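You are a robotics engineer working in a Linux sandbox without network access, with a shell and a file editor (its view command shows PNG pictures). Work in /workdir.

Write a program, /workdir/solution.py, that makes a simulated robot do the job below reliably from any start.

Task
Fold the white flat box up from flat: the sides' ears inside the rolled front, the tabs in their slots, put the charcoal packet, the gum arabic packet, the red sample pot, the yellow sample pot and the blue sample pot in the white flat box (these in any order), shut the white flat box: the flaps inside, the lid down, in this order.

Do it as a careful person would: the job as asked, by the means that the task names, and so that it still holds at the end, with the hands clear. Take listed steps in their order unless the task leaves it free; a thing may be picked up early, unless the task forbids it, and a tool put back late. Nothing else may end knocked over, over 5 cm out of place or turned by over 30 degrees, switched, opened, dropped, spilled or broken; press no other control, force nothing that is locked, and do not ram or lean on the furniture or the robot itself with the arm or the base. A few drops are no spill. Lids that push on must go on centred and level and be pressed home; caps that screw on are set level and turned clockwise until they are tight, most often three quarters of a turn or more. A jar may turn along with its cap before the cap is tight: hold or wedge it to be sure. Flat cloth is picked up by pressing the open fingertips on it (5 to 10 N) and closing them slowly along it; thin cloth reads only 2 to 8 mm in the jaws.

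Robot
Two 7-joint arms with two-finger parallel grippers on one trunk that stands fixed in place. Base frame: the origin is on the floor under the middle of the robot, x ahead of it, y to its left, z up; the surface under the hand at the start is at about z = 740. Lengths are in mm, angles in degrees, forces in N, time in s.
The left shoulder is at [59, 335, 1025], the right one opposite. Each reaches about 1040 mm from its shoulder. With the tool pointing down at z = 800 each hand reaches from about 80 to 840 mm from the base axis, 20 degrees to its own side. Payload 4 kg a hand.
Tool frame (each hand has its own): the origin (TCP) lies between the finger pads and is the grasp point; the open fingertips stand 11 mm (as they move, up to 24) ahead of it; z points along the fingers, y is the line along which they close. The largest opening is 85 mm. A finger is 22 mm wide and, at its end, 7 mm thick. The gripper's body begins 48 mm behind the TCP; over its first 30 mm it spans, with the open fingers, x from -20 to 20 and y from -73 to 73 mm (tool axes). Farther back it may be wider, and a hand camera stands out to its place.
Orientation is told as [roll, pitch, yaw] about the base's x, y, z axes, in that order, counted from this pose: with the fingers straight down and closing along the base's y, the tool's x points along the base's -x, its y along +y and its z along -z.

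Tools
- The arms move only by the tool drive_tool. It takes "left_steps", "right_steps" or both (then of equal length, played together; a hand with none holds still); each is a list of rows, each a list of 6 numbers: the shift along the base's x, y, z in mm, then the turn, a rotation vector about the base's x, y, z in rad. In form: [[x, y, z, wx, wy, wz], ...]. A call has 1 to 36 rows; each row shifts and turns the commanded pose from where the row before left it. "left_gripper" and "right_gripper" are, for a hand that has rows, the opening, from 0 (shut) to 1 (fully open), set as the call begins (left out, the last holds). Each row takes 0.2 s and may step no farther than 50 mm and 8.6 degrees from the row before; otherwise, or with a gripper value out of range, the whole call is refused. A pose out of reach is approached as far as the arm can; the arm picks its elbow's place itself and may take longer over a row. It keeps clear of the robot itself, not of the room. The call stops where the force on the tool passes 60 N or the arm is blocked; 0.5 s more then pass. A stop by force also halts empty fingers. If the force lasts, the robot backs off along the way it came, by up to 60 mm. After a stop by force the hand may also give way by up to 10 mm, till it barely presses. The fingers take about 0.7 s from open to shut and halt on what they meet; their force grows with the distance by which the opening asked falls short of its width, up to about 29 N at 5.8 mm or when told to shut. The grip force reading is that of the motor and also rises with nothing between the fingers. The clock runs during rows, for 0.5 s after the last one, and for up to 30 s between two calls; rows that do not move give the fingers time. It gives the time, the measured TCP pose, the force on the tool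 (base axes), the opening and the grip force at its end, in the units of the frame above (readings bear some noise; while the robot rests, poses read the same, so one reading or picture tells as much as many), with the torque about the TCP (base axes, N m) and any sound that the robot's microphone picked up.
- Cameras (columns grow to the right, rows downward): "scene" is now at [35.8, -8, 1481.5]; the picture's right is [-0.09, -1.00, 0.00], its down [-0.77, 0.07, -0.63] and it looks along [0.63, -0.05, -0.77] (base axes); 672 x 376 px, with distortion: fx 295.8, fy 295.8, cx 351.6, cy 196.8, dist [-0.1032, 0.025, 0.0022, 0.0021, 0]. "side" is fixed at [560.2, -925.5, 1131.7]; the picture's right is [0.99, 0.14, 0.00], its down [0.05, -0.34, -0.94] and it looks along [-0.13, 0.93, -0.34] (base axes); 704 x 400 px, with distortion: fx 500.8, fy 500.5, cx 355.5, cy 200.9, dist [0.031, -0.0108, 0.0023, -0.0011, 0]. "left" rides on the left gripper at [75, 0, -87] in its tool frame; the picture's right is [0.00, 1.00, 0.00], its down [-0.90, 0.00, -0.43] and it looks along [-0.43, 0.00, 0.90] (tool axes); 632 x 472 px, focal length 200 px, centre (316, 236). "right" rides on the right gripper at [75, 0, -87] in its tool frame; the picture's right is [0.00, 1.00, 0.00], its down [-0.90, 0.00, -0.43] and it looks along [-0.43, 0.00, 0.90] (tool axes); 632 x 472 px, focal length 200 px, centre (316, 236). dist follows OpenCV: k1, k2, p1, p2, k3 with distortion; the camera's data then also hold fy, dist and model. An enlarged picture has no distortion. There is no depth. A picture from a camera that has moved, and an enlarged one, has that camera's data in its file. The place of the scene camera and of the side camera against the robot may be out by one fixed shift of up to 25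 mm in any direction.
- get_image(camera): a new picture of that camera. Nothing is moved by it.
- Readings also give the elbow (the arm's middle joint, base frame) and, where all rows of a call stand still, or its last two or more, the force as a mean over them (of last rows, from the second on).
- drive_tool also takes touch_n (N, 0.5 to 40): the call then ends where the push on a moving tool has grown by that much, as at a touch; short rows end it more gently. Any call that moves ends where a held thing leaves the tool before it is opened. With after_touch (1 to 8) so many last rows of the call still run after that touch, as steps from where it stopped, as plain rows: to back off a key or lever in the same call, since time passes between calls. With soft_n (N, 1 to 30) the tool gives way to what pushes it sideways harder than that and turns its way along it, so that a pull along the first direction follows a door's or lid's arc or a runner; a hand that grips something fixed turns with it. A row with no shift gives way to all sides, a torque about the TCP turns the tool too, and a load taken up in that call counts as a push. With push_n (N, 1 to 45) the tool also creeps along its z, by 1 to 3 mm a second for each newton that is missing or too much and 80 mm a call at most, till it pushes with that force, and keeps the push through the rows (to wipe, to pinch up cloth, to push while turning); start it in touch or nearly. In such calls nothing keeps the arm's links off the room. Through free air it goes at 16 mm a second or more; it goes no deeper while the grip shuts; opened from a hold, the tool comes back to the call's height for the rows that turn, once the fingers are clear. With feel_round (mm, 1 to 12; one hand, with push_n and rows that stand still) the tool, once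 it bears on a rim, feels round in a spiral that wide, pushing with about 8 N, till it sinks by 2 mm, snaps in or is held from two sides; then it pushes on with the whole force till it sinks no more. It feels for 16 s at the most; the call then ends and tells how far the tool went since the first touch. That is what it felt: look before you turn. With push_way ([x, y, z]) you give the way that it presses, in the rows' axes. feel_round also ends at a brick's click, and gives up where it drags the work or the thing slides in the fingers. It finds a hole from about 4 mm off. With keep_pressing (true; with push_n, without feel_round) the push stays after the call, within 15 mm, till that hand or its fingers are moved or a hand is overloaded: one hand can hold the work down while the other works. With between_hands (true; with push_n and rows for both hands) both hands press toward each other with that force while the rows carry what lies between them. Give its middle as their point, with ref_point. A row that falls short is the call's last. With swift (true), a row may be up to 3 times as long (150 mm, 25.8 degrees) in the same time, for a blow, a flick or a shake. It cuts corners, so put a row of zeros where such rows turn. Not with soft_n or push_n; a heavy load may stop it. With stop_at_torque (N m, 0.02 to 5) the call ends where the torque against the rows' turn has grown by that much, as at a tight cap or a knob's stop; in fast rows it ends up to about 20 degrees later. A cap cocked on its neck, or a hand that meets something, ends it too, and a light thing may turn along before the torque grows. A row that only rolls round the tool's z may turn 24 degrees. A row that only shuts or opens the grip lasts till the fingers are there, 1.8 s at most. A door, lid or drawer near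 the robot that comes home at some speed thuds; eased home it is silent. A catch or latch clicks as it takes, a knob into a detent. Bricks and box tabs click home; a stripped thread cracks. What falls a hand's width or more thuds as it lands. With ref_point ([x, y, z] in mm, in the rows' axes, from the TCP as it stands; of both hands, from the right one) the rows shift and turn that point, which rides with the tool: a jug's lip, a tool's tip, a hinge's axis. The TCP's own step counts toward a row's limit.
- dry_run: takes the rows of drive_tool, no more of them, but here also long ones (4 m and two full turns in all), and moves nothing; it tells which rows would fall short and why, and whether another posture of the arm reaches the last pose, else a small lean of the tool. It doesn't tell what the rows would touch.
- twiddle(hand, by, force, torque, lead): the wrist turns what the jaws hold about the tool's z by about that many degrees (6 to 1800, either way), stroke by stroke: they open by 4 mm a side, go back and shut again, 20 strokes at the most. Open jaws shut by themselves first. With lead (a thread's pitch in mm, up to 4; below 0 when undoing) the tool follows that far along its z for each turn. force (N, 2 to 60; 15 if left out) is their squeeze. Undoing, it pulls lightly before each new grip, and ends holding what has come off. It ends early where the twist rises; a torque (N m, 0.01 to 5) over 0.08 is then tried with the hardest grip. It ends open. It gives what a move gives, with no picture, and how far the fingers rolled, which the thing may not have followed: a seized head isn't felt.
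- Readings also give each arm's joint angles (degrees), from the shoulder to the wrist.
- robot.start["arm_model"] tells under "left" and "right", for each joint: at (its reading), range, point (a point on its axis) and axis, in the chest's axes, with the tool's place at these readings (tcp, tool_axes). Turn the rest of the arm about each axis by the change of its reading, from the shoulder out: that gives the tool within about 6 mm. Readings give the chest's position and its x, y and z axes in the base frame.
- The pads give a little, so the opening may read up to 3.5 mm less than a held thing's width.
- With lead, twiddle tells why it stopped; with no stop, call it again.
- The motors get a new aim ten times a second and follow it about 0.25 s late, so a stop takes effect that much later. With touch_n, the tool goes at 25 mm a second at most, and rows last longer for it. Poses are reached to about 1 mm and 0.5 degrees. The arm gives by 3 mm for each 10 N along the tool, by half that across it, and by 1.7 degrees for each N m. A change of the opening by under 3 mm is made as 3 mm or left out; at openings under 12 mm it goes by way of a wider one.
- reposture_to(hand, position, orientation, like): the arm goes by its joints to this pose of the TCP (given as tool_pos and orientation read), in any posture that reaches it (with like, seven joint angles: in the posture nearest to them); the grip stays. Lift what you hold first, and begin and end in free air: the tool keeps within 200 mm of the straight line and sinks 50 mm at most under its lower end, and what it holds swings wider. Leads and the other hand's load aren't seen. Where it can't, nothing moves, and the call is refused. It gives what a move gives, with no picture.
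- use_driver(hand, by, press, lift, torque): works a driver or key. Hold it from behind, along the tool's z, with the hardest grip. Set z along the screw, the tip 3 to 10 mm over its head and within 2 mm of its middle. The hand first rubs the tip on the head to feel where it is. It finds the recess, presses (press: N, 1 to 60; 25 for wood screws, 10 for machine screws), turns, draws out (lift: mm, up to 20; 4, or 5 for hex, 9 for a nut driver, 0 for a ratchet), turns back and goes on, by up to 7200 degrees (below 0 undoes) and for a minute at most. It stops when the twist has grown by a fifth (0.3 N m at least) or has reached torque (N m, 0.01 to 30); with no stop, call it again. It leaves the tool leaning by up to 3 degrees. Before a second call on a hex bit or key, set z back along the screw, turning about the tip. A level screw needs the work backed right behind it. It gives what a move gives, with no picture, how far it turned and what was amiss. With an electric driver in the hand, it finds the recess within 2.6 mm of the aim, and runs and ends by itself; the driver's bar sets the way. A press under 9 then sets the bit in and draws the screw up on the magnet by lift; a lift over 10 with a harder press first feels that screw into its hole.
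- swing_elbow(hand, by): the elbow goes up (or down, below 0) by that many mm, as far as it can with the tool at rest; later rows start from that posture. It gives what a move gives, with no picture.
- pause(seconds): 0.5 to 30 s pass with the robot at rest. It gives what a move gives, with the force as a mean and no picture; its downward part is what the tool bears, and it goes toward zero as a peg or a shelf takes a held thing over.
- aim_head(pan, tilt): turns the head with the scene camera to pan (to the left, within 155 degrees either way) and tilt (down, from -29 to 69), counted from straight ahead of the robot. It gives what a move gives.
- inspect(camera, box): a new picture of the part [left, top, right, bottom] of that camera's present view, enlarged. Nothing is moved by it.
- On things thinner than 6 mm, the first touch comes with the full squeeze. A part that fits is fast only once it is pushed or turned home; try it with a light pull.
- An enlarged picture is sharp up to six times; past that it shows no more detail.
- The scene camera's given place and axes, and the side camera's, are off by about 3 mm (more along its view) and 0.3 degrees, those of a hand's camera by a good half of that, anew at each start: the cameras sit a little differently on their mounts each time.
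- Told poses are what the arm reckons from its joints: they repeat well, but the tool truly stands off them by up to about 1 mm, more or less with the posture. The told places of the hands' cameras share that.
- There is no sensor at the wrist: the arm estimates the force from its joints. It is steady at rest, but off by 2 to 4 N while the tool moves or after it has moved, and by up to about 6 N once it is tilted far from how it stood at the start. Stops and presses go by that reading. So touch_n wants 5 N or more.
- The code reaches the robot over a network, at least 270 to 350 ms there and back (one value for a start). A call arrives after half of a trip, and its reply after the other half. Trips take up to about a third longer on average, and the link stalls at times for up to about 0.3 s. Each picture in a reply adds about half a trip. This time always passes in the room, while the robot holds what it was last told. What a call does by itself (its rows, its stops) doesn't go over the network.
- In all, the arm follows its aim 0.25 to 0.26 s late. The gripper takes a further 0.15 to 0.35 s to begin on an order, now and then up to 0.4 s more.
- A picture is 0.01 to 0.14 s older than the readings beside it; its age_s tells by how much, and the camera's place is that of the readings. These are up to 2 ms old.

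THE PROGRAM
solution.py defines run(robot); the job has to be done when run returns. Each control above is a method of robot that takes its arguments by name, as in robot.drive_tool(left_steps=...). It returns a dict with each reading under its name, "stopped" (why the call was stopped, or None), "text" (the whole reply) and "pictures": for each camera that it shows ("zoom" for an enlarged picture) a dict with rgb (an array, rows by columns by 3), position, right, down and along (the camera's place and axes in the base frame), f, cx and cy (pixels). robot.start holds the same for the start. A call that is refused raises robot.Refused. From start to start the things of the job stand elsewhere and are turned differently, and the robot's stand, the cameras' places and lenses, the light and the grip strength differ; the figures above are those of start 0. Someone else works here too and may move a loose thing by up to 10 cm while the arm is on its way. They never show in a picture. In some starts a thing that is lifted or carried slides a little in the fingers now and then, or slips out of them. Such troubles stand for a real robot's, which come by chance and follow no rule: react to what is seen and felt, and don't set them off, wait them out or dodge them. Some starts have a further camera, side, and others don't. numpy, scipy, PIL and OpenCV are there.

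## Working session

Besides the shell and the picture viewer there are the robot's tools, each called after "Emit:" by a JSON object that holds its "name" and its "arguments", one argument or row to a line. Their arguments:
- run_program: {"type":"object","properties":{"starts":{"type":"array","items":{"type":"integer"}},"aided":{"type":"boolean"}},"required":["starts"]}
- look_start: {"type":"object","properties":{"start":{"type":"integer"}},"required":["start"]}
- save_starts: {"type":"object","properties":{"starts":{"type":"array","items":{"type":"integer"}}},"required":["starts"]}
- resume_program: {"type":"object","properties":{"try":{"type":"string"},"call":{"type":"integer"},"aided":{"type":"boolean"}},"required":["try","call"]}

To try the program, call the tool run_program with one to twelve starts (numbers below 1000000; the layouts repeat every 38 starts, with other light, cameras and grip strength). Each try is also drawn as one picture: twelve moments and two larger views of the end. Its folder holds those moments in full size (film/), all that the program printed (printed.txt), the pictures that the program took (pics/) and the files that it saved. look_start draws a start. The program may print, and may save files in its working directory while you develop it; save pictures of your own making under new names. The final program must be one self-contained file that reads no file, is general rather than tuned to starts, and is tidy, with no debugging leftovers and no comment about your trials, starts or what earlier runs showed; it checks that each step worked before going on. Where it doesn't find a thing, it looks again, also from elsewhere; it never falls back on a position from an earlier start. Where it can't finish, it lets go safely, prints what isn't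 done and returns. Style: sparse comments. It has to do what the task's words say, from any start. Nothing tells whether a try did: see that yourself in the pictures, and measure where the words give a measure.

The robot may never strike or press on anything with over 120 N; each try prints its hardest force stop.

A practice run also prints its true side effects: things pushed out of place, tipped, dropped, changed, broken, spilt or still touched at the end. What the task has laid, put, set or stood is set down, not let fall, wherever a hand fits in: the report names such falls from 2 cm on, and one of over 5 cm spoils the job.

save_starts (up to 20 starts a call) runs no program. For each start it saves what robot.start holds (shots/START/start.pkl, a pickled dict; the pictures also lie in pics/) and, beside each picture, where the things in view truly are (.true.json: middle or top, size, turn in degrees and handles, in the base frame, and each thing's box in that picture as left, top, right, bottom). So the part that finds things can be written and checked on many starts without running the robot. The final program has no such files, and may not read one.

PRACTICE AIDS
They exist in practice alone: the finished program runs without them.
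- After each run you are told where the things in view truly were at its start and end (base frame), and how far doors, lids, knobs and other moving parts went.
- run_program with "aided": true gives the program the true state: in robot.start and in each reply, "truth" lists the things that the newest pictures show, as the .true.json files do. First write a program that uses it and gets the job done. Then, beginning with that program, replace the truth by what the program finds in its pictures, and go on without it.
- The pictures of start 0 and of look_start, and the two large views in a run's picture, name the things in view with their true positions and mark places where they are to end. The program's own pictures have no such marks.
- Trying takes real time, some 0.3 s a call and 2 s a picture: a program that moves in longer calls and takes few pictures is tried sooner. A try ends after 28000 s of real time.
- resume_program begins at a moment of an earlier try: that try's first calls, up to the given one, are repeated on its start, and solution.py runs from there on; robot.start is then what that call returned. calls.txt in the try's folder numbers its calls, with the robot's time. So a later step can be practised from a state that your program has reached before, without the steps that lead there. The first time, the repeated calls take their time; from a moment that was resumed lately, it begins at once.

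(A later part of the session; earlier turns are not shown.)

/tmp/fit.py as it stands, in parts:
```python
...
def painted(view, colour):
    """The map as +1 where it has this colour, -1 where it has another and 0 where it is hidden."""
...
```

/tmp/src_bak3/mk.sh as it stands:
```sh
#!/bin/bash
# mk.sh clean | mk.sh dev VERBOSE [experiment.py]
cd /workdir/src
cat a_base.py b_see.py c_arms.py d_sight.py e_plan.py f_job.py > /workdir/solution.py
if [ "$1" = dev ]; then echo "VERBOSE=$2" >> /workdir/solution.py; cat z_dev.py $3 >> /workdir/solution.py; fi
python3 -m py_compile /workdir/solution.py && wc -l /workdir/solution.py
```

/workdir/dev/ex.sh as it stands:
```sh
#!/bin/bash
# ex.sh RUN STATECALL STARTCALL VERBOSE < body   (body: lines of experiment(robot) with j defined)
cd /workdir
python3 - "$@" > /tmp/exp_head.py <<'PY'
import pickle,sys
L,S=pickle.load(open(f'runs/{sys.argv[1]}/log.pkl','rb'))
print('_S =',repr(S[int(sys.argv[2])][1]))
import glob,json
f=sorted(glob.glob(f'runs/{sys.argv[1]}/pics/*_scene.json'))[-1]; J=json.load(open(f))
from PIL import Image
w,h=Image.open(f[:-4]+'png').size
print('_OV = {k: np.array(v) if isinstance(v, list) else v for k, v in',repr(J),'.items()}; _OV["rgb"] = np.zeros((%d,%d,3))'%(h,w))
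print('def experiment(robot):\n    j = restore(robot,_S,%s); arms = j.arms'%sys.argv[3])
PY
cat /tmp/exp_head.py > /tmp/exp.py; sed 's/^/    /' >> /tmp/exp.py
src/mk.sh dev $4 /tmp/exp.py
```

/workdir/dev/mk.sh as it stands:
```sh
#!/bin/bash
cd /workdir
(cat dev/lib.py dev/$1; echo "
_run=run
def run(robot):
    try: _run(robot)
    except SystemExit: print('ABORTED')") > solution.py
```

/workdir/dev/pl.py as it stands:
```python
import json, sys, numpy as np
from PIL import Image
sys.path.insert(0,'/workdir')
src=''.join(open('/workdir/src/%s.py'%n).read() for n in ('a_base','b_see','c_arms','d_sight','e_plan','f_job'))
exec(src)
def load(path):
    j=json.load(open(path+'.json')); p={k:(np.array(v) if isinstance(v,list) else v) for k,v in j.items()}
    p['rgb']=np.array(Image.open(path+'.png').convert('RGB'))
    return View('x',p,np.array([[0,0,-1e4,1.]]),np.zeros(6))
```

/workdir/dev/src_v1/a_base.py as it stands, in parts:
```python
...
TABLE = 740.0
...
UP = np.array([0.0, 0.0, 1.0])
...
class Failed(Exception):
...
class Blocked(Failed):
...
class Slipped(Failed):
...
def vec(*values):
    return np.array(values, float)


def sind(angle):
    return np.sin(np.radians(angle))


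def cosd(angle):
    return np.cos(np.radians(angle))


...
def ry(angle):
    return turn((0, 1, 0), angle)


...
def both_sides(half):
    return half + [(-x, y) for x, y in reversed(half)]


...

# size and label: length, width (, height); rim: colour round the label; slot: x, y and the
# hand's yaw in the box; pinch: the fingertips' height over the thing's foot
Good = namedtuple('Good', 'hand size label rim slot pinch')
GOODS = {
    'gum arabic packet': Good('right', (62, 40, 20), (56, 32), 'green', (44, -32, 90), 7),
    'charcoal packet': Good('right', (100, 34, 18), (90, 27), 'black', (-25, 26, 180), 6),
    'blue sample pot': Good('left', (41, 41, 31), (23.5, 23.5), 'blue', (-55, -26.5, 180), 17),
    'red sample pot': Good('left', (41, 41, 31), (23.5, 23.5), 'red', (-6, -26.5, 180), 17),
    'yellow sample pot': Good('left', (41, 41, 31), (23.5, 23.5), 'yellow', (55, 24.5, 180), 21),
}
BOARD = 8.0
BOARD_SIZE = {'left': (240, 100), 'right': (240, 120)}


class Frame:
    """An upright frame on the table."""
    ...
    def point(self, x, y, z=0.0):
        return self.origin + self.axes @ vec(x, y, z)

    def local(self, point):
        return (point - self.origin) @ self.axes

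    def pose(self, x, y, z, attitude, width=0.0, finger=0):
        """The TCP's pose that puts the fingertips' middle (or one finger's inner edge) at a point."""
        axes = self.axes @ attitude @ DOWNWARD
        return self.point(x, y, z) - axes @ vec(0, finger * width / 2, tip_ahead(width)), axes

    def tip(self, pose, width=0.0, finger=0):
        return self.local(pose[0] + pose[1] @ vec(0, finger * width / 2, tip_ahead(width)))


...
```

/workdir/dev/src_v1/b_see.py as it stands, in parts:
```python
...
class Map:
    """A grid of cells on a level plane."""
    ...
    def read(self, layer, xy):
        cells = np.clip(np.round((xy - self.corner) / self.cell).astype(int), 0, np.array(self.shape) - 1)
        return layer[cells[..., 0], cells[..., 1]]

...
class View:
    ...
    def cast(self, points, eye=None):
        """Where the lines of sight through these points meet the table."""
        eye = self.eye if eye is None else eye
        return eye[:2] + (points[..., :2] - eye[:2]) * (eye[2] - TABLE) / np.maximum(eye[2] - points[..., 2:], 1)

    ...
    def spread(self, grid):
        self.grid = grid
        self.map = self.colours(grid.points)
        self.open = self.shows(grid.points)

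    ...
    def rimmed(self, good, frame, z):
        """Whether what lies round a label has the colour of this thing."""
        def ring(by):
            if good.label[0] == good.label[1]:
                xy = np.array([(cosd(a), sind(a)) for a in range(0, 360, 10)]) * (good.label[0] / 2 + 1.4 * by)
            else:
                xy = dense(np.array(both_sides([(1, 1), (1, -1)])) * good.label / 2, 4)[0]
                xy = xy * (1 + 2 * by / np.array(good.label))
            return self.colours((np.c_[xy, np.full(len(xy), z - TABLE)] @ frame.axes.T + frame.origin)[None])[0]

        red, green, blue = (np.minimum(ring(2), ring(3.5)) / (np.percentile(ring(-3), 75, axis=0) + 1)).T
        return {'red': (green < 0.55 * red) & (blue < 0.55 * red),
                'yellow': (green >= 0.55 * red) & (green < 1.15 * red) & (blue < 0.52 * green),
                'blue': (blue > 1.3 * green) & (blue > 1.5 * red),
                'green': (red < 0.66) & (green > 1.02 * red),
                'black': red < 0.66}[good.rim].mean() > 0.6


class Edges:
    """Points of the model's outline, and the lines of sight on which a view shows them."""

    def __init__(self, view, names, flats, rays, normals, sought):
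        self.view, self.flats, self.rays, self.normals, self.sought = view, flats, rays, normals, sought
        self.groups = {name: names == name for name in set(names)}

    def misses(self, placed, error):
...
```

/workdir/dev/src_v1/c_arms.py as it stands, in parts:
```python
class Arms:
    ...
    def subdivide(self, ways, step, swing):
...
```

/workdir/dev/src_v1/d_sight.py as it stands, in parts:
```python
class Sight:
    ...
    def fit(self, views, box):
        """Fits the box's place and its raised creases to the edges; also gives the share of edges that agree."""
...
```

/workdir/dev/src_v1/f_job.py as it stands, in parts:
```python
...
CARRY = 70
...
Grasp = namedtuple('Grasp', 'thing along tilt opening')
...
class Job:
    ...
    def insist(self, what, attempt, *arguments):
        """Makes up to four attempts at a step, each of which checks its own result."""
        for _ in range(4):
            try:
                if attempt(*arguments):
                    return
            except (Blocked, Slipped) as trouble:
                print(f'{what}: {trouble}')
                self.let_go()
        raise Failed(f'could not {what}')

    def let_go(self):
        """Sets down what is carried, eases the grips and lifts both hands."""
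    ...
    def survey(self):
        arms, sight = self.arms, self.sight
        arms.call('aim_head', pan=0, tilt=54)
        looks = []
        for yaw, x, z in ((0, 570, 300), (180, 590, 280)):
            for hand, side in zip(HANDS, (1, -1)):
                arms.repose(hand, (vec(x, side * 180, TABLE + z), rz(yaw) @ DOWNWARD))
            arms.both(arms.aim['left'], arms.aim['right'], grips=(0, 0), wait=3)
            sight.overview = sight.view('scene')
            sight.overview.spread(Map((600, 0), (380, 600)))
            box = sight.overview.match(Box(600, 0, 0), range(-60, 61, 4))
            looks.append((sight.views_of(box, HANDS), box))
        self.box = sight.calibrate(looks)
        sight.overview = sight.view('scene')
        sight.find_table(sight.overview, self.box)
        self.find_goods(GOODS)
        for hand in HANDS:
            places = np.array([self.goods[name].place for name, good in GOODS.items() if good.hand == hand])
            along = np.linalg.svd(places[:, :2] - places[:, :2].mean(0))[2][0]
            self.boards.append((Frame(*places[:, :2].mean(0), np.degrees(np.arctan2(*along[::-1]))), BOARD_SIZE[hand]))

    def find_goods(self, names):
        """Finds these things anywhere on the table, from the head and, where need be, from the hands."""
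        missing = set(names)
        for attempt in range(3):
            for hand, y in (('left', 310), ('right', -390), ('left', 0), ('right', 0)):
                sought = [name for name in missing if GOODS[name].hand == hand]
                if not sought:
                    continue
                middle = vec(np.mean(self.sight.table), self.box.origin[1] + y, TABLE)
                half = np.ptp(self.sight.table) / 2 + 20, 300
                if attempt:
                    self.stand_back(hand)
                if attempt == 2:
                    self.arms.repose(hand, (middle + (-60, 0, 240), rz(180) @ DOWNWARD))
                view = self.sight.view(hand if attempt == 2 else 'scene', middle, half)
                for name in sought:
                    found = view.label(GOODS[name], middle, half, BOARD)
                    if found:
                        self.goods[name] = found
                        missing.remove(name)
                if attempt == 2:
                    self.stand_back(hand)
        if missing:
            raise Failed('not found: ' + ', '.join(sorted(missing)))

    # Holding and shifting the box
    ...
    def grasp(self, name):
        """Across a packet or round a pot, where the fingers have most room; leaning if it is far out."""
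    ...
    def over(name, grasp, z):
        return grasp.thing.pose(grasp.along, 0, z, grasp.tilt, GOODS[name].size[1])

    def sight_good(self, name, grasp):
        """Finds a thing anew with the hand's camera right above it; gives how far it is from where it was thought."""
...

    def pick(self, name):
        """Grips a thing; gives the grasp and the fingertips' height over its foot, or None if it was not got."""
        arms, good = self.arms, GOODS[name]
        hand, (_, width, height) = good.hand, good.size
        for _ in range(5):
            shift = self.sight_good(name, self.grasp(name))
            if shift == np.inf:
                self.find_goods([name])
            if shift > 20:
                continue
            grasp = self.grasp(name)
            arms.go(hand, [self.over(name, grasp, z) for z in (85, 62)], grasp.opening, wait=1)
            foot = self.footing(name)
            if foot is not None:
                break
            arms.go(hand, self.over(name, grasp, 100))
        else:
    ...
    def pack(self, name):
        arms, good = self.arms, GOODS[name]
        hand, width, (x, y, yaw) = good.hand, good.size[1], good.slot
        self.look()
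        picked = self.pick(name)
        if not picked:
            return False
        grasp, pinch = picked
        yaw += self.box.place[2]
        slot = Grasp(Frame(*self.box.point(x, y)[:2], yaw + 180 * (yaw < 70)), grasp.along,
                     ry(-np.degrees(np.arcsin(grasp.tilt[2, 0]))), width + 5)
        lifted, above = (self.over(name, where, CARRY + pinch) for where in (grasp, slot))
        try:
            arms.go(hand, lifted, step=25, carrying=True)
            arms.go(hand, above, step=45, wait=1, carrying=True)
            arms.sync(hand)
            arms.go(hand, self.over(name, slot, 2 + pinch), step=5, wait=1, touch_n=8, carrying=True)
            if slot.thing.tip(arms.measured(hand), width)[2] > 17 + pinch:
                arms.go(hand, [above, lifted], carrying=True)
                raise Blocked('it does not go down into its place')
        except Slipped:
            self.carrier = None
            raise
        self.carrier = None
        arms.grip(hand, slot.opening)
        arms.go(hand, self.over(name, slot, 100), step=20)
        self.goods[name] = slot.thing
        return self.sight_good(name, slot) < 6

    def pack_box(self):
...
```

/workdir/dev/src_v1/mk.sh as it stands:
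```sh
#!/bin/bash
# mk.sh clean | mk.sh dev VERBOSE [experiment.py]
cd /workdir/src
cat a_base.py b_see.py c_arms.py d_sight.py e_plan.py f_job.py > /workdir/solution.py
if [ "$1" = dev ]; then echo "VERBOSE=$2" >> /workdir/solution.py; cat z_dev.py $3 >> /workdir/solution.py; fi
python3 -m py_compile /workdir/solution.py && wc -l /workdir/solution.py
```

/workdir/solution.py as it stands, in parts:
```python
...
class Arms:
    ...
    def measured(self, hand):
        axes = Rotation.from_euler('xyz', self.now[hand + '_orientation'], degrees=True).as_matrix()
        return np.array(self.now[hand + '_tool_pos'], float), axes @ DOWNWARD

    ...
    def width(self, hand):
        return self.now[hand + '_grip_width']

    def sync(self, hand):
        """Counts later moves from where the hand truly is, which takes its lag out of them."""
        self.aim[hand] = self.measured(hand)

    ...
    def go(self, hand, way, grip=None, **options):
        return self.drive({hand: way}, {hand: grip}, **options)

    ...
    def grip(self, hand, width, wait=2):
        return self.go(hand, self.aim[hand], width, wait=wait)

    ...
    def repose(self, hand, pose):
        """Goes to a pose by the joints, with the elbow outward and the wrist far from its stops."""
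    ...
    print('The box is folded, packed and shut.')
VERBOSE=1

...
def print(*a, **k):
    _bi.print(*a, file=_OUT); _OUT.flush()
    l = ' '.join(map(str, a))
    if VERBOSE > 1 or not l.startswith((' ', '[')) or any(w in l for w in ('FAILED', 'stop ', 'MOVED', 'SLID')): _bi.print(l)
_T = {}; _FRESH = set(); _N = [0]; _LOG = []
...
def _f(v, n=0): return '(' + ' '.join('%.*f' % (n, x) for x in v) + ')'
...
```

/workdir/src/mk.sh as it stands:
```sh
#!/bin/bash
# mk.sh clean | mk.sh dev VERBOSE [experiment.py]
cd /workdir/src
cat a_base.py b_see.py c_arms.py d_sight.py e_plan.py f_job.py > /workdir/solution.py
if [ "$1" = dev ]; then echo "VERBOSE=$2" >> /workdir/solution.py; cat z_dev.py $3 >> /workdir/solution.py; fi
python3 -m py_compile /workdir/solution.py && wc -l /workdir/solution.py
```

```bash
cd /workdir; ls runs | tail -40 | tr '\n' ' '; ls runs/064_start70/pics | grep left.png | tr '\n' ' '; grep -n "get_image" runs/064_start70/calls.txt | tail -32 | cut -c1-60 | tr '\n' ';'
```

```text
058_start40 058_start41 058_start42 058_start43 058_start57 058_start64 059_start44 059_start45 059_start47 059_start48 059_start49 059_start50 059_start51 059_start52 059_start53 059_start54 059_start55 059_start56 060_start45 061_start46 061_start58 061_start59 061_start60 061_start61 061_start62 061_start63 061_start65 061_start66 061_start67 061_start68 061_start69 062_start59 063_start59 064_start70 064_start71 064_start72 064_start73 064_start74 064_start75 065_start59 000_left.png 008_left.png 017_left.png 046_left.png 082_left.png 090_left.png 099_left.png 145_left.png 177_left.png 239_left.png 241_left.png 251_left.png 254_left.png 256_left.png 266_left.png 269_left.png 271_left.png 281_left.png 8:8 9.9 s get_image;12:12 31.7 s get_image;14:14 32.8 s get_image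;15:15 33.3 s get_image;16:16 34.7 s get_image;37:37 81.3 s get_image;65:65 131.7 s get_image;72:72 144.5 s get_image;79:79 158.0 s get_image;119:119 236.8 s get_image;147:147 293.9 s get_image;160:160 324.3 s get_image;168:168 336.9 s get_image;175:175 348.4 s get_image;177:177 350.7 s get_image;186:186 370.1 s get_image;189:189 374.6 s get_image;191:191 376.9 s get_image;200:200 396.6 s get_image;204:204 402.4 s get_image;206:206 404.8 s get_image;215:215 423.2 s get_image;218:218 427.3 s get_image;220:220 429.8 s get_image;229:229 449.0 s get_image;232:232 452.8 s get_image;234:234 455.1 s get_image;243:243 472.1 s get_image;269:269 524.5 s get_image;289:289 557.4 s get_image;309:309 596.0 s get_image;332:332 656.6 s get_image;
```

```bash
cd /workdir; cat > /tmp/t4.py <<'EOF'
exec(open('dev/pl.py').read()); exec(open('/tmp/fit.py').read())
import glob,re
tiles=[]
runs=sorted(glob.glob('runs/061_*')+glob.glob('runs/064_*')+glob.glob('runs/059_*'))
col={'red':(255,0,0),'yellow':(255,255,0),'blue':(0,0,255)}
for r in runs:
    fs=sorted(glob.glob(r+'/pics/*_left.png'))
    f=fs[-2][:-4]
    v=load(f); g=Map(np.r_[v.eye[:2]-(60,-60),740],260,2.0); v.spread(g)
    im=(v.map*0.6).astype(np.uint8)
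    for c in col: im[painted(v,c)>0]=col[c]
    tiles.append(im[::-1,::-1])
while len(tiles)%6: tiles.append(tiles[0]*0)
Image.fromarray(np.vstack([np.hstack(tiles[i:i+6]) for i in range(0,len(tiles),6)])).save('t.png')
EOF
python3 /tmp/t4.py
```

```text
(no output)
```

View /workdir/t.png

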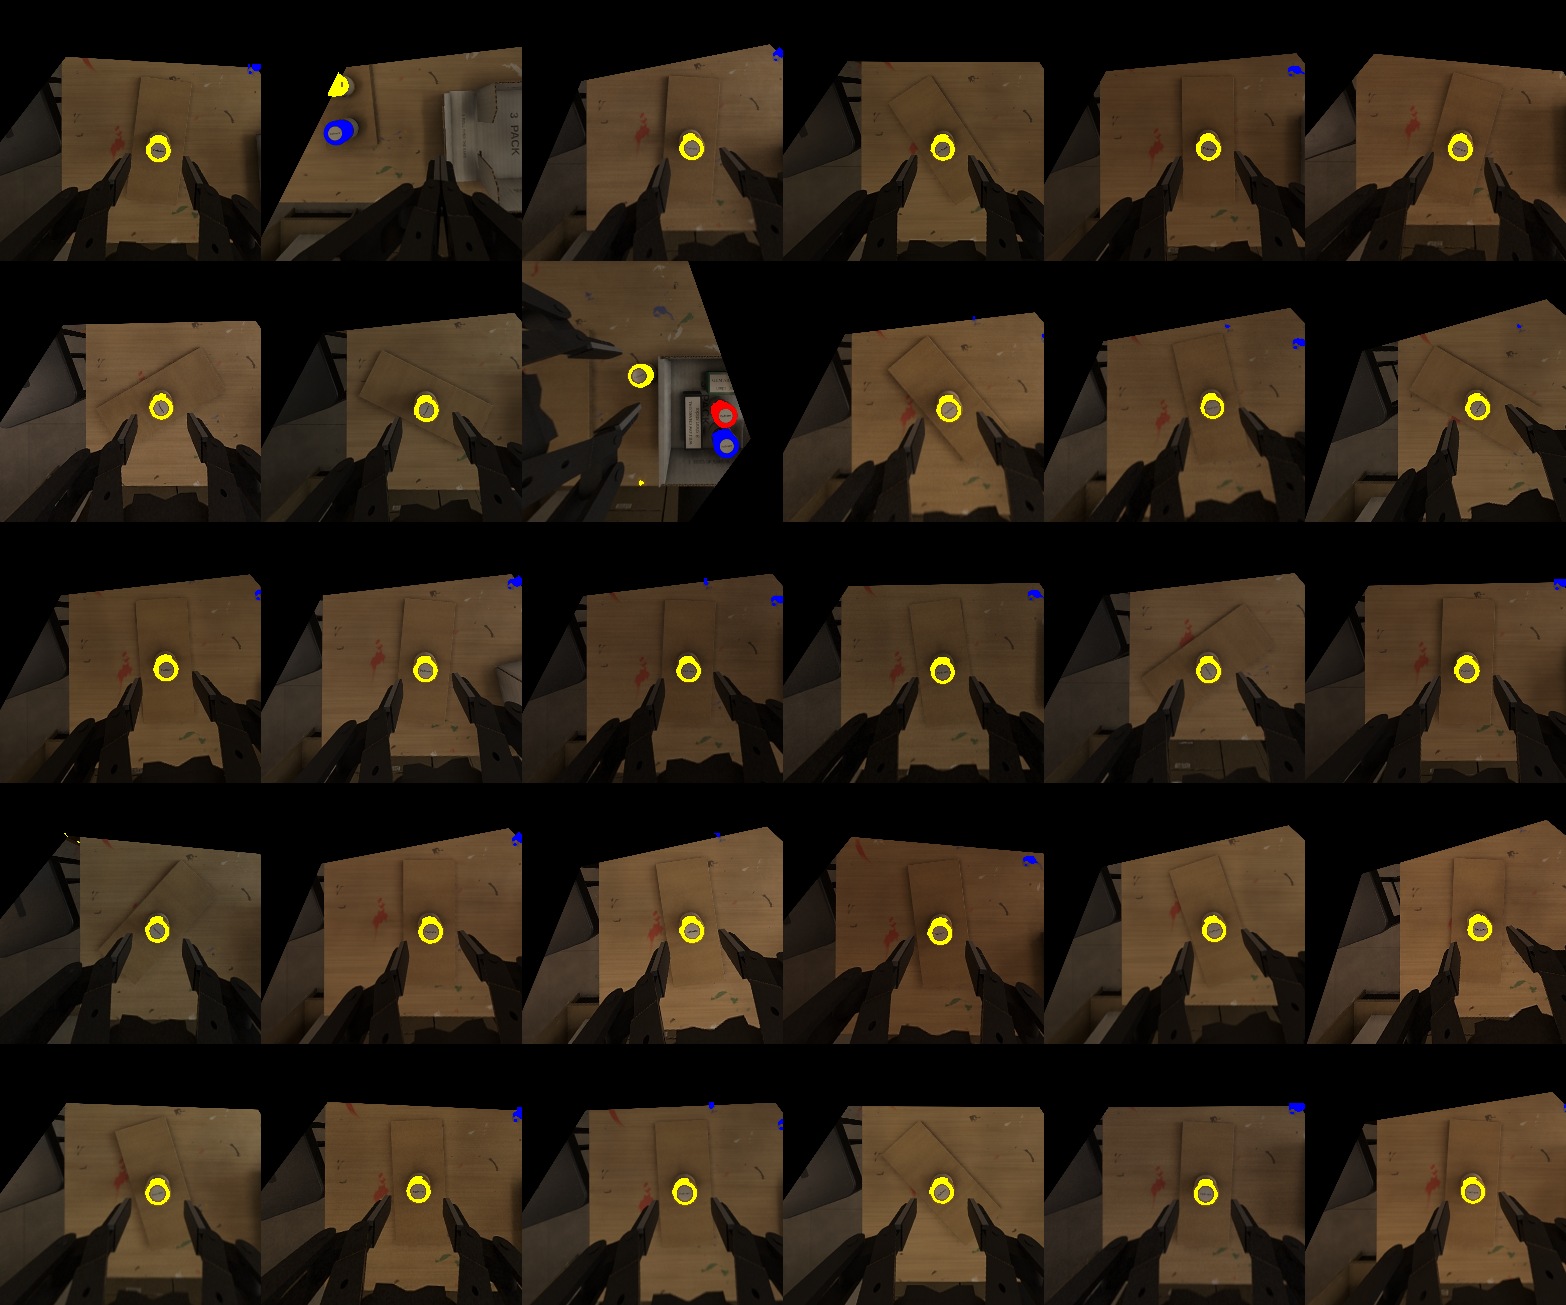

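```bash
cd /workdir; python3 - <<'EOF'
import re
def sub(path, old, new):
    s=open(path).read(); assert s.count(old)==1,(path,old,s.count(old)); open(path,'w').write(s.replace(old,new))
sub('src/a_base.py', "BOARD = 8.0\n", """PALETTE = {'card': (1, 1, 1), 'wood': (1, 0.79, 0.5), 'red': (1, 0.25, 0.22), 'yellow': (1, 0.72, 0.14),
           'blue': (0.28, 0.4, 1), 'green': (0.5, 1, 0.64)}
BOARD = 8.0
""")
sub('src/b_see.py', """                'black': red < 0.66}[good.rim].mean() > 0.6
""", """                'black': red < 0.66}[good.rim].mean() > 0.6

    def painted(self, colour):
        \"\"\"The map as +1 where it has this colour, -1 where it has another and 0 where it is hidden.\"\"\"
        rgb = self.map / (np.percentile(self.map[self.open], 98, axis=0) + 1)
        palette = np.array(list(PALETTE.values()))
        nearest = (rgb @ (palette.T / np.linalg.norm(palette, axis=1))).argmax(-1)
        mask = (nearest == list(PALETTE).index(colour)) & (rgb.max(-1) > 0.2)
        return cv2.GaussianBlur((2.0 * mask - 1) * self.open, (0, 0), 1)
""")
s=open('src/b_see.py').read()
s+='''

def pot_skin():
    """Points on a pot, about its middle; their normals, scaled by area; and which of them lie on a label."""
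    skin = [((20 * cosd(a), 20 * sind(a), z), (18 * cosd(a), 18 * sind(a), 0), -11 < z < 1)
            for z in np.linspace(-14, 14, 11) for a in np.arange(0, 360, 18) + 7 * z]
    across = np.arange(-18, 19, 4.5)
    skin += [((x, y, 15.5 * end), (0, 0, 20 * end), end > 0 and np.hypot(x, y) < 12)
             for x in across for y in across for end in (-1, 1) if np.hypot(x, y) < 20]
    return map(np.array, zip(*skin))


def fit_pot(views, colour):
    """The middle and the axis of the pot that best explains this colour in the views; None if there is none."""
    points, normals, label = pot_skin()
    paints = [view.painted(colour) for view in views]
    seeds = np.vstack([0.88 * view.grid.points[paint > 0.5] + 0.12 * view.eye for view, paint in zip(views, paints)])
    if not len(seeds):
        return None

    def merits(middles, turns):
        axes = turns.as_matrix().transpose(0, 2, 1)
        skins, outward, total = middles[:, None] + points @ axes, normals @ axes, 0
        for view, paint in zip(views, paints):
            rays = view.eye - middles
            rays *= 200 ** 2 / np.linalg.norm(rays, axis=1, keepdims=True) ** 3
            shown = np.maximum(outward @ rays[..., None], 0)[..., 0]
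            found = view.grid.read(paint, view.cast(skins))
            total += (shown * np.where(label, -np.maximum(found, 0), found + 0.3 * abs(found))).sum(1)
        return total / len(views)

    random = np.random.default_rng(0)
    middles, turns = random.choice(seeds, 3000), Rotation.from_quat(random.normal(size=(3000, 4)))
    for spread in np.geomspace(8, 0.5, 16):
        merit = merits(middles, turns)
        best = np.repeat(np.argsort(-merit)[:60], 10)
        noise = random.normal(0, spread, (2, len(best), 3))
        middles, turns = middles[best] + noise[0], Rotation.from_rotvec(noise[1] / 16) * turns[best]
    return (middles[:10].mean(0), turns[:10].mean().apply(UP)) if merit.max() > 120 else None
'''
open('src/b_see.py','w').write(s)

sub('src/f_job.py', """        self.find_goods(GOODS)
""", """        missing = self.find_goods(GOODS)
        if missing:
            raise Failed('not found: ' + ', '.join(missing))
""")
sub('src/f_job.py', """Finds these things anywhere on the table, from the head and, where need be, from the hands.\"\"\"""", """Looks for these things all over the table, from the head and then the hands; gives those not found.\"\"\"""")
sub('src/f_job.py', """        if missing:
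            raise Failed('not found: ' + ', '.join(sorted(missing)))
""", """        return sorted(missing)
""")
sub('src/f_job.py', """            if shift == np.inf:
                self.find_goods([name])
""", """            if shift == np.inf and self.find_goods([name]):
                self.stand_up(name)
""")
sub('src/f_job.py', """    def pick(self, name):
""", """    def find_fallen(self, name):
        \"\"\"The middle and the axis of a pot that lies any way up, seen from four places round it.\"\"\"
        middle = self.box.point(0, 60)
        for spread in (60, 35):
            views = []
            for x, y in both_sides([(spread, spread), (spread, -spread)]):
                self.arms.go('left', Frame(*middle[:2], 180).pose(x + 60, y, 100, np.eye(3)), 85, step=45, wait=1)
                views.append(self.sight.view('left'))
                views[-1].spread(Map(middle, 280, 1.25))
            found = fit_pot(views, GOODS[name].rim)
            if not found:
                raise Failed(f'the {name} is not found')
            middle = found[0]
        return found

    def stand_up(self, name):
        \"\"\"Takes a pot that has fallen over and tips it back onto its foot, on the open lid.\"\"\"
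        arms, (length, width, _) = self.arms, GOODS[name].size
        if length != width:
            raise Failed(f'the {name} is not found')
        arms.repose('right', (vec(420, -480, TABLE + 250), arms.aim['right'][1]))
        middle, axis = self.find_fallen(name)
        # The camera goes on the cap's side, so that it comes to be on top.
        lying = Grasp(Frame(*middle[:2], 180 + np.degrees(np.arctan2(axis[1], axis[0]))), 0, np.eye(3), width + 12)
        arms.repose('left', self.over(name, lying, 110))
        arms.go('left', self.over(name, lying, 62), lying.opening, wait=1)
        arms.sync('left')
        arms.go('left', self.over(name, lying, max(middle[2] - TABLE - 8, 10)), step=5, touch_n=12)
        arms.grip('left', 0, wait=3)
        if abs(arms.width('left') - width) > 6:
            raise Blocked('the fallen pot was not got')
        self.carrier = 'left'
        arms.go('left', self.over(name, lying, 130), step=25, carrying=True)
        spot = Frame(*self.box.point(30, -185)[:2], self.box.place[2] + 180)
        standing = lying._replace(thing=spot, tilt=ry(min(np.degrees(np.arccos(axis[2])), 60)))
        arms.repose('left', self.over(name, lying._replace(thing=spot), 130))
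        arms.go('left', [self.over(name, standing, z) for z in (90, 45)], wait=1, carrying=True)
        arms.sync('left')
        arms.go('left', self.over(name, standing, 5), step=5, touch_n=6, carrying=True)
        self.carrier = None
        arms.grip('left', 70, wait=3)
        place, axes = arms.aim['left']
        arms.go('left', [(place + UP * 20 - axes[:, 2] * 60, axes), self.over(name, lying._replace(thing=spot), 110)])
        self.goods[name] = spot

    def pick(self, name):
""")
# carrier is cleared where a slip is caught
sub('src/f_job.py', """                print(f'{what}: {trouble}')
                self.let_go()
""", """                print(f'{what}: {trouble}')
                if isinstance(trouble, Slipped):
                    self.carrier = None
                self.let_go()
""")
sub('src/f_job.py', """        try:
            arms.go(hand, lifted, step=25, carrying=True)
            arms.go(hand, above, step=45, wait=1, carrying=True)
            arms.sync(hand)
            arms.go(hand, self.over(name, slot, 2 + pinch), step=5, wait=1, touch_n=8, carrying=True)
            if slot.thing.tip(arms.measured(hand), width)[2] > 17 + pinch:
                arms.go(hand, [above, lifted], carrying=True)
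                raise Blocked('it does not go down into its place')
        except Slipped:
            self.carrier = None
            raise
        self.carrier = None
""", """        arms.go(hand, lifted, step=25, carrying=True)
        arms.go(hand, above, step=45, wait=1, carrying=True)
        arms.sync(hand)
        arms.go(hand, self.over(name, slot, 2 + pinch), step=5, wait=1, touch_n=8, carrying=True)
        if slot.thing.tip(arms.measured(hand), width)[2] > 17 + pinch:
            arms.go(hand, [above, lifted], carrying=True)
            raise Blocked('it does not go down into its place')
        self.carrier = None
""")
EOF
dev/ex.sh 061_start59 156 300 1 <<'EOF'
for n in ('blue sample pot','yellow sample pot','red sample pot'):
    _ff = Job.find_fallen
    def ff(self, name):
        r = _ff(self, name); print('FOUND', name, _f(r[0]), _f(r[1],2), [(_f(t['centre'])) for t in _T['pots']]); return r
    Job.find_fallen = ff
    try:
        j.stand_up(n)
        print('shift', j.sight_good(n, j.grasp(n)))
        j.goods['gum arabic packet'] = Frame(0,900,0)
        g = j.pick(n)
        if g:
            at = g[0]._replace(thing=Frame(*j.box.point(60*('byr'.index(n[0])-1), 200)[:2], 180), tilt=np.eye(3))
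            arms.go('left', [j.over(n, g[0], 90), j.over(n, at, 90)]); arms.go('left', j.over(n, at, 10), step=5, touch_n=8)
            j.carrier=None; j.let_go()
    except Failed as e:
        print('FAILED', e); j.let_go()
    Job.find_fallen = _ff
EOF
sed -i 's/^VERBOSE=1/VERBOSE=0/' solution.py; sed -i "s/    if VERBOSE > 1 or not l.startswith((' ', '\[')) or/    if VERBOSE > 1 or not l.startswith((' ', '[')) or/" solution.py; grep -c . solution.py
```

```text
1592 /workdir/solution.py
1383
```

Emit:
{"name": "resume_program", "arguments": {
  "try": "runs/063_start59",
  "call": 227,
  "aided": true
}}

```text
start 59: the program ran to its end; ended at 575 s after 79 calls; force stops 0; side effects: set gum was dropped, not set down; set yellow was dropped, not set down; set blue was dropped, not set down; gum arabic packet was let fall 5 cm into its place; sample pot was let fall 6 cm into its place; sample pot was let fall 6 cm into its place; picture: runs/066_start59/film.png
truly, at the start (base frame, mm): white flat box middle [522.0, 98.0, 741.0], turned -179.0 degrees; charcoal packet middle [519.0, -320.0, 757.0], turned -46.0 degrees; white flat box inside top [522.0, 96.0, 743.0], turned -179.0 degrees; gum arabic packet middle [443.0, -392.0, 758.0], turned -46.0 degrees; sample pot middle [621.0, 390.0, 763.0], turned -93.0 degrees; sample pot middle [541.0, 393.0, 763.0], turned -93.0 degrees; sample pot middle [461.0, 397.0, 763.0], turned -93.0 degrees; white flat box lid flap middle [526.0, -193.0, 741.0], turned to 0.0 degrees (shut 90.0, open 0.0); white flat box lid middle [524.0, -101.0, 741.0], turned to 0.0 degrees (shut 90.0, open 0.0); jar board middle [541.0, 393.0, 744.0], turned -93.0 degrees; white flat box right lid wing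 middle [421.0, -106.0, 741.0], turned to 0.0 degrees (shut 90.0, open 0.0); white flat box left lid wing middle [628.0, -103.0, 741.0], turned to 0.0 degrees (shut 90.0, open 0.0); white flat box back wall middle [523.0, -4.0, 741.0], turned to -0.0 degrees (shut 90.0, open 0.0); white flat box inner wall middle [519.0, 258.0, 741.0], turned to -0.0 degrees (shut 90.0, open 0.0); white flat box wall top middle [520.0, 229.0, 741.0], turned to -0.0 degrees (shut 90.0, open 0.0); goods board middle [479.0, -358.0, 744.0], turned -46.0 degrees
truly, at the end (base frame, mm): white flat box middle [532.0, 102.0, 741.0], turned -179.0 degrees; charcoal packet middle [518.0, 24.0, 780.0], turned 6.0 degrees; white flat box inside top [532.0, 100.0, 743.0], turned -179.0 degrees; gum arabic packet middle [578.0, 89.0, 753.0], turned 89.0 degrees; sample pot middle [580.0, 300.0, 755.0], turned 22.0 degrees; sample pot middle [574.0, 196.0, 760.0], turned -180.0 degrees; sample pot middle [475.0, 153.0, 763.0], turned 180.0 degrees; white flat box wall top middle [531.0, 175.0, 793.0], turned to 81.4 degrees (shut 90.0, open 0.0); white flat box left front ear middle [591.0, 176.0, 768.0], turned to 89.6 degrees (shut 90.0, open 0.0); jar board middle [541.0, 393.0, 744.0], turned -93.0 degrees; white flat box front wall middle [531.0, 179.0, 767.0], turned to 89.5 degrees (shut 90.0, open 0.0); white flat box inner wall middle [531.0, 171.0, 768.0], turned to 97.7 degrees (shut 90.0, open 0.0); white flat box left side middle [621.0, 103.0, 767.0], turned to 89.0 degrees (shut 90.0, open 0.0); white flat box right side middle [443.0, 101.0, 767.0], turned to 91.1 degrees (shut 90.0, open 0.0); goods board middle [479.0, -358.0, 744.0], turned -46.0 degrees; white flat box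 left back ear middle [593.0, 27.0, 767.0], turned to 86.4 degrees (shut 90.0, open 0.0)
truly, parts that move: white flat box lid flap turns from 90 (shut) to 0 (open) degrees: 0 at the start, 0 to 0 on the way, 0 at the end; white flat box lid turns from 90 (shut) to 0 (open) degrees: 0 at the start, -0.2 to 0 on the way, 0 at the end; white flat box right lid wing turns from 90 (shut) to 0 (open) degrees: 0 at the start, 0 to 0 on the way, 0 at the end; white flat box left lid wing turns from 90 (shut) to 0 (open) degrees: 0 at the start, 0 to 0.1 on the way, 0.1 at the end; white flat box back wall turns from 90 (shut) to 0 (open) degrees: -0 at the start, -0 to 0.2 on the way, -0 at the end; white flat box inner wall turns from 90 (shut) to 0 (open) degrees: -0 at the start, -0 to 97.8 on the way, 97.7 at the end; white flat box wall top turns from 90 (shut) to 0 (open) degrees: -0 at the start, -0 to 81.4 on the way, 81.4 at the end; white flat box left front ear turns from 90 (shut) to 0 (open) degrees: 89.6 at the start, 89.6 to 89.6 on the way, 89.6 at the end
FOUND blue sample pot (464 151 760) (0.06 -1.00 0.07) ['(519 152 763)', '(574 194 760)', '(463 152 763)']
FAILED the fallen pot was not got
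FAILED the yellow sample pot is not found
FOUND red sample pot (536 153 759) (0.01 -0.99 0.10) ['(534 154 763)', '(574 196 760)', '(478 153 763)']
shift 23.780595288811647
```

```bash
cd /workdir; cut -c1-150 runs/066_start59/dev.txt | head -50; ls runs/066_start59/pics | grep left.png | tr '\n' ' '; python3 - <<'EOF'
import glob,numpy as np
from PIL import Image
fs=sorted(glob.glob('/workdir/runs/066_start59/pics/*_left.png'))
fs=fs[-22:]
print([f[-12:-9] for f in fs])
ims=[np.array(Image.open(f).convert('RGB').resize((379,283))) for f in (fs[3:7]+fs[7:11]+fs[-7:-3])]
Image.fromarray(np.vstack([np.hstack(ims[i:i+4]) for i in range(0,12,4)])).save('/workdir/t.png')
EOF
```

```text
FOUND blue sample pot (464 151 760) (0.06 -1.00 0.07) ['(519 152 763)', '(574 194 760)', '(463 152 763)']
   touch 320 stopped in row 6 (left hand): the force on the tool changed by as much as was asked; the commanded pose now li
FAILED the fallen pot was not got
FAILED the yellow sample pot is not found
FOUND red sample pot (536 153 759) (0.01 -0.99 0.10) ['(534 154 763)', '(574 196 760)', '(478 153 763)']
     held 360 sample pot (-1.9 0.1 10.9) -179.0 w39.5
     held 361 sample pot (-2.0 0.2 10.2) -92.0 w39.5
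     held 362 sample pot (-1.5 -0.5 10.3) -17.0 w39.5
     held 363 sample pot (-1.0 -0.7 10.6) -17.0 w39.5
   touch 363 stopped in row 7 (left hand): the force on the tool changed by as much as was asked; the commanded pose now li
   sight 367 red sample pot shift 23.8 (522.9 -85.3 90.0) err (1.9 -0.3) yaw -20.0 foot 3.0
shift 23.780595288811647
   sight 369 red sample pot shift 0.1 (522.9 -85.2 135.0) err (1.9 -0.2) yaw -20.0 foot 3.0
   footing 0.0 
     held 374 sample pot (-1.2 -0.3 20.1) 22.0 w40.3
     held 375 sample pot (-0.2 -0.2 20.1) 22.0 w40.3
   touch 375 stopped in row 16 (left hand): the force on the tool changed by as much as was asked; the commanded pose now l
268_left.png 271_left.png 273_left.png 275_left.png 277_left.png 279_left.png 281_left.png 283_left.png 285_left.png 297_left.png 299_left.png 301_left.png 303_left.png 311_left.png 313_left.png 315_left.png 317_left.png 319_left.png 321_left.png 323_left.png 325_left.png 339_left.png 341_left.png 343_left.png ['273', '275', '277', '279', '281', '283', '285', '297', '299', '301', '303', '311', '313', '315', '317', '319', '321', '323', '325', '339', '341', '343']
```

View /workdir/t.png

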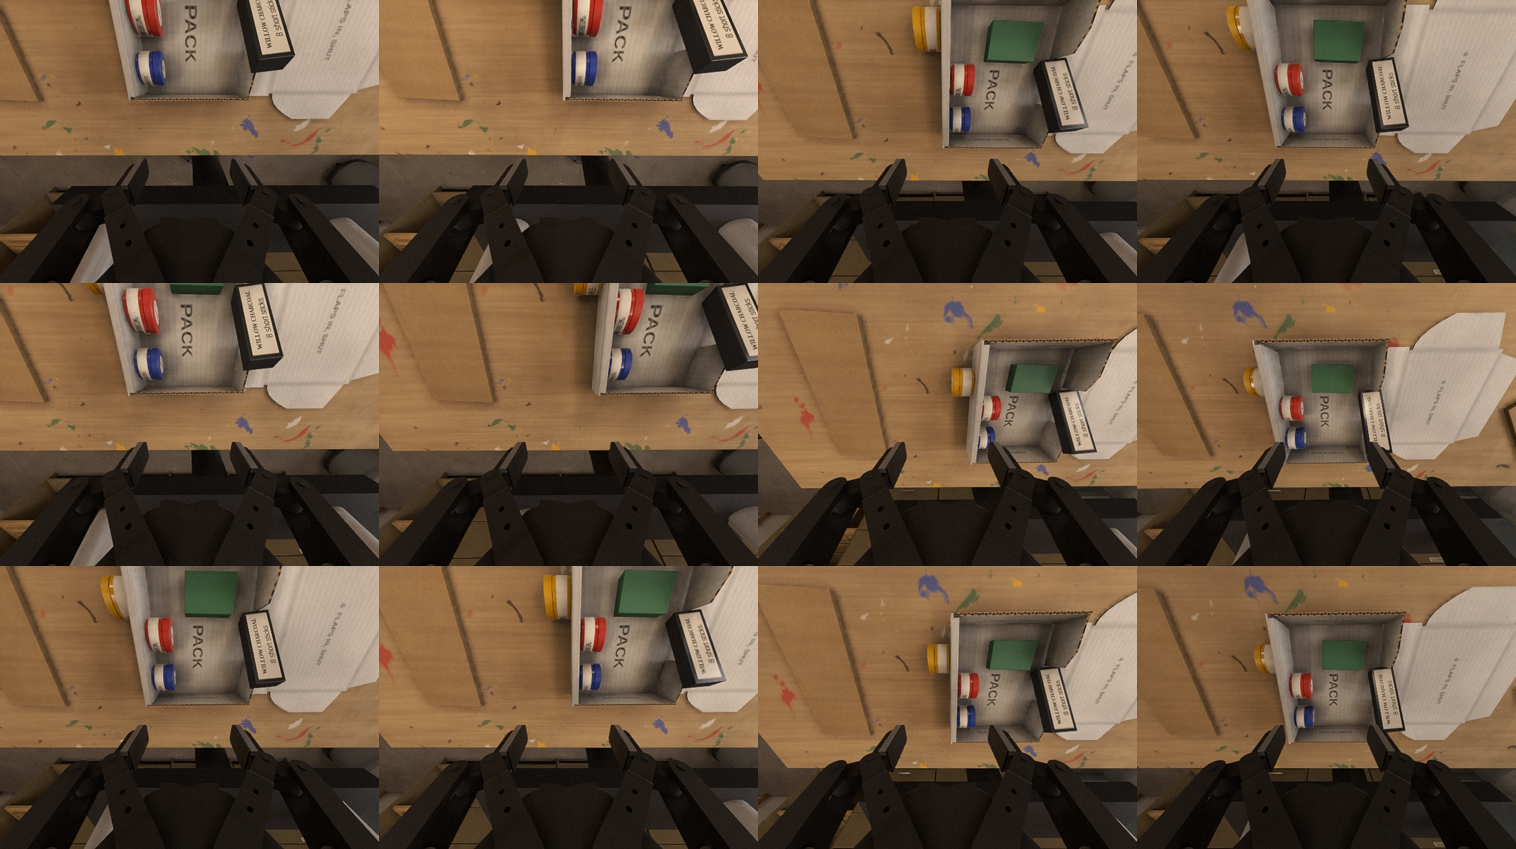

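```bash
cd /workdir; cat > dev/sub.py <<'EOF'
def sub(path, old, new):
    path='/workdir/src/'+path+'.py'
    s=open(path).read(); assert s.count(old)==1,(path,old,s.count(old)); open(path,'w').write(s.replace(old,new))
EOF
python3 - <<'EOF'
exec(open('/workdir/dev/sub.py').read())
sub('f_job', "pose(x + 60, y, 100, np.eye(3))", "pose(x + 10, y, 100, np.eye(3))")
sub('b_see', "merit.max() > 120", "merit.max() > 70")
sub('f_job', """        # The camera goes on the cap's side, so that it comes to be on top.
        lying = Grasp(Frame(*middle[:2], 180 + np.degrees(np.arctan2(axis[1], axis[0]))), 0, np.eye(3), width + 12)
""", """        x, y, z = self.box.local(middle)
        if abs(x) < 89 and abs(y) < 70:
            x = np.clip(x, -54, 54)
        # The camera goes on the cap's side, so that it comes to be on top.
        yaw = 180 + np.degrees(np.arctan2(axis[1], axis[0]))
        lying = Grasp(Frame(*self.box.point(x, y)[:2], yaw), 0, np.eye(3), width + 7)
""")
sub('f_job', "max(middle[2] - TABLE - 8, 10)), step=5, touch_n=12)", "max(z - 8, 10)), step=5, touch_n=16)")
sub('a_base', """# size and label: length, width (, height); rim: colour round the label; slot: x, y and the
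# hand's yaw in the box; pinch: the fingertips' height over the thing's foot
Good = namedtuple('Good', 'hand size label rim slot pinch')
GOODS = {
    'gum arabic packet': Good('right', (62, 40, 20), (56, 32), 'green', (44, -32, 90), 7),
    'charcoal packet': Good('right', (100, 34, 18), (90, 27), 'black', (-25, 26, 180), 6),
    'blue sample pot': Good('left', (41, 41, 31), (23.5, 23.5), 'blue', (-55, -26.5, 180), 17),
    'red sample pot': Good('left', (41, 41, 31), (23.5, 23.5), 'red', (-6, -26.5, 180), 17),
    'yellow sample pot': Good('left', (41, 41, 31), (23.5, 23.5), 'yellow', (55, 24.5, 180), 21),
}
""", """# size and label: length, width (, height); rim: colour round the label; slot: x, y and the
# hand's yaw in the box; pinch: the fingertips' height over the thing's foot
Good = namedtuple('Good', 'hand size label rim slot pinch')
GOODS = {
    'gum arabic packet': Good('right', (62, 40, 20), (56, 32), 'green', (44, -32, 90), 7),
    'charcoal packet': Good('right', (100, 34, 18), (90, 27), 'black', (-25, 26, 180), 6),
    'blue sample pot': Good('left', (41, 41, 31), (23.5, 23.5), 'blue', (-55, -26.5, 180), 17),
    'red sample pot': Good('left', (41, 41, 31), (23.5, 23.5), 'red', (-6, -26.5, 180), 17),
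    'yellow sample pot': Good('left', (41, 41, 31), (23.5, 23.5), 'yellow', (55, 24.5, 180), 21),
}
# Packets come in between the back ears, pots over the middle of the front.
ENTRIES = {'right': [(0, -135, 90), (0, -35, 90)], 'left': [(0, 110, 180), (0, 55, 180)]}
""")
sub('f_job', """        hand, width, (x, y, yaw) = good.hand, good.size[1], good.slot
""", """        hand, width = good.hand, good.size[1]
""")
sub('f_job', """        yaw += self.box.place[2]
        slot = Grasp(Frame(*self.box.point(x, y)[:2], yaw + 180 * (yaw < 70)), grasp.along,
                     ry(-np.degrees(np.arcsin(grasp.tilt[2, 0]))), width + 5)
        lifted, above = (self.over(name, where, CARRY + pinch) for where in (grasp, slot))
        arms.go(hand, lifted, step=25, carrying=True)
        arms.go(hand, above, step=45, wait=1, carrying=True)
""", """
        def held_at(x, y, yaw):
            return Grasp(Frame(*self.box.point(x, y)[:2], (yaw + self.box.place[2] - 70) % 180 + 70), grasp.along,
                         ry(-np.degrees(np.arcsin(grasp.tilt[2, 0]))), width + 5)

        slot, start = held_at(*good.slot), self.box.local(grasp.thing.origin)[1]
        entry = [held_at(*point) for point in ENTRIES[hand] if start / point[1] > 1]
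        way = [self.over(name, where, CARRY + pinch) for where in (grasp, *entry, slot)]
        arms.go(hand, way[0], step=25, carrying=True)
        arms.go(hand, way[1:], step=45, wait=1, carrying=True)
""")
sub('f_job', "arms.go(hand, [above, lifted], carrying=True)", "arms.go(hand, way[::-1], carrying=True)")
EOF
cat > dev/slip.py <<'EOF'
_ff = Job.find_fallen
def ff(self, name):
    r = _ff(self, name); print('FOUND', name, _f(self.box.local(r[0])), _f(r[1],2), [(_f(self.box.local(np.array(t['centre'])))) for t in _T['pots']]); return r
Job.find_fallen = ff
_go = arms.go
PLAN = {}
def go(hand, way, grip=None, **o):
    if o.get('carrying') and o.get('step') == 45 and CUR[0] in PLAN:
        Y = PLAN.pop(CUR[0]); path = arms.subdivide({hand: way}, 45, 8)[hand]
        ys = [abs(j.box.local(p[0])[1] - Y) for p in path]; k = int(np.argmin(ys))
        d = path[k][0] - path[k - 1][0]; d = d / np.linalg.norm(d); at = path[k][0] + d * (Y - j.box.local(path[k][0])[1]) / (d @ j.box.axes)[1]
        _go(hand, path[:k] + [(at - d * 25, path[k][1])], step=46)
        _go(hand, [(at + d * 90, path[k][1])], GOODS[CUR[0]].size[1] + 6, step=40)
        print('DROPPED', CUR[0], Y); raise Slipped('test')
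    return _go(hand, way, grip, **o)
arms.go = go
CUR = [None]; _pack = Job.pack
def pk(self, name): CUR[0] = name; return _pack(self, name)
Job.pack = pk
EOF
(cat dev/slip.py; cat <<'EOF'
PLAN.update({'gum arabic packet': -110, 'charcoal packet': -110, 'blue sample pot': 125, 'red sample pot': 105, 'yellow sample pot': 85})
j.pack_box()
EOF
) | dev/ex.sh 061_start59 156 156 0
```

```text
1606 /workdir/solution.py
```

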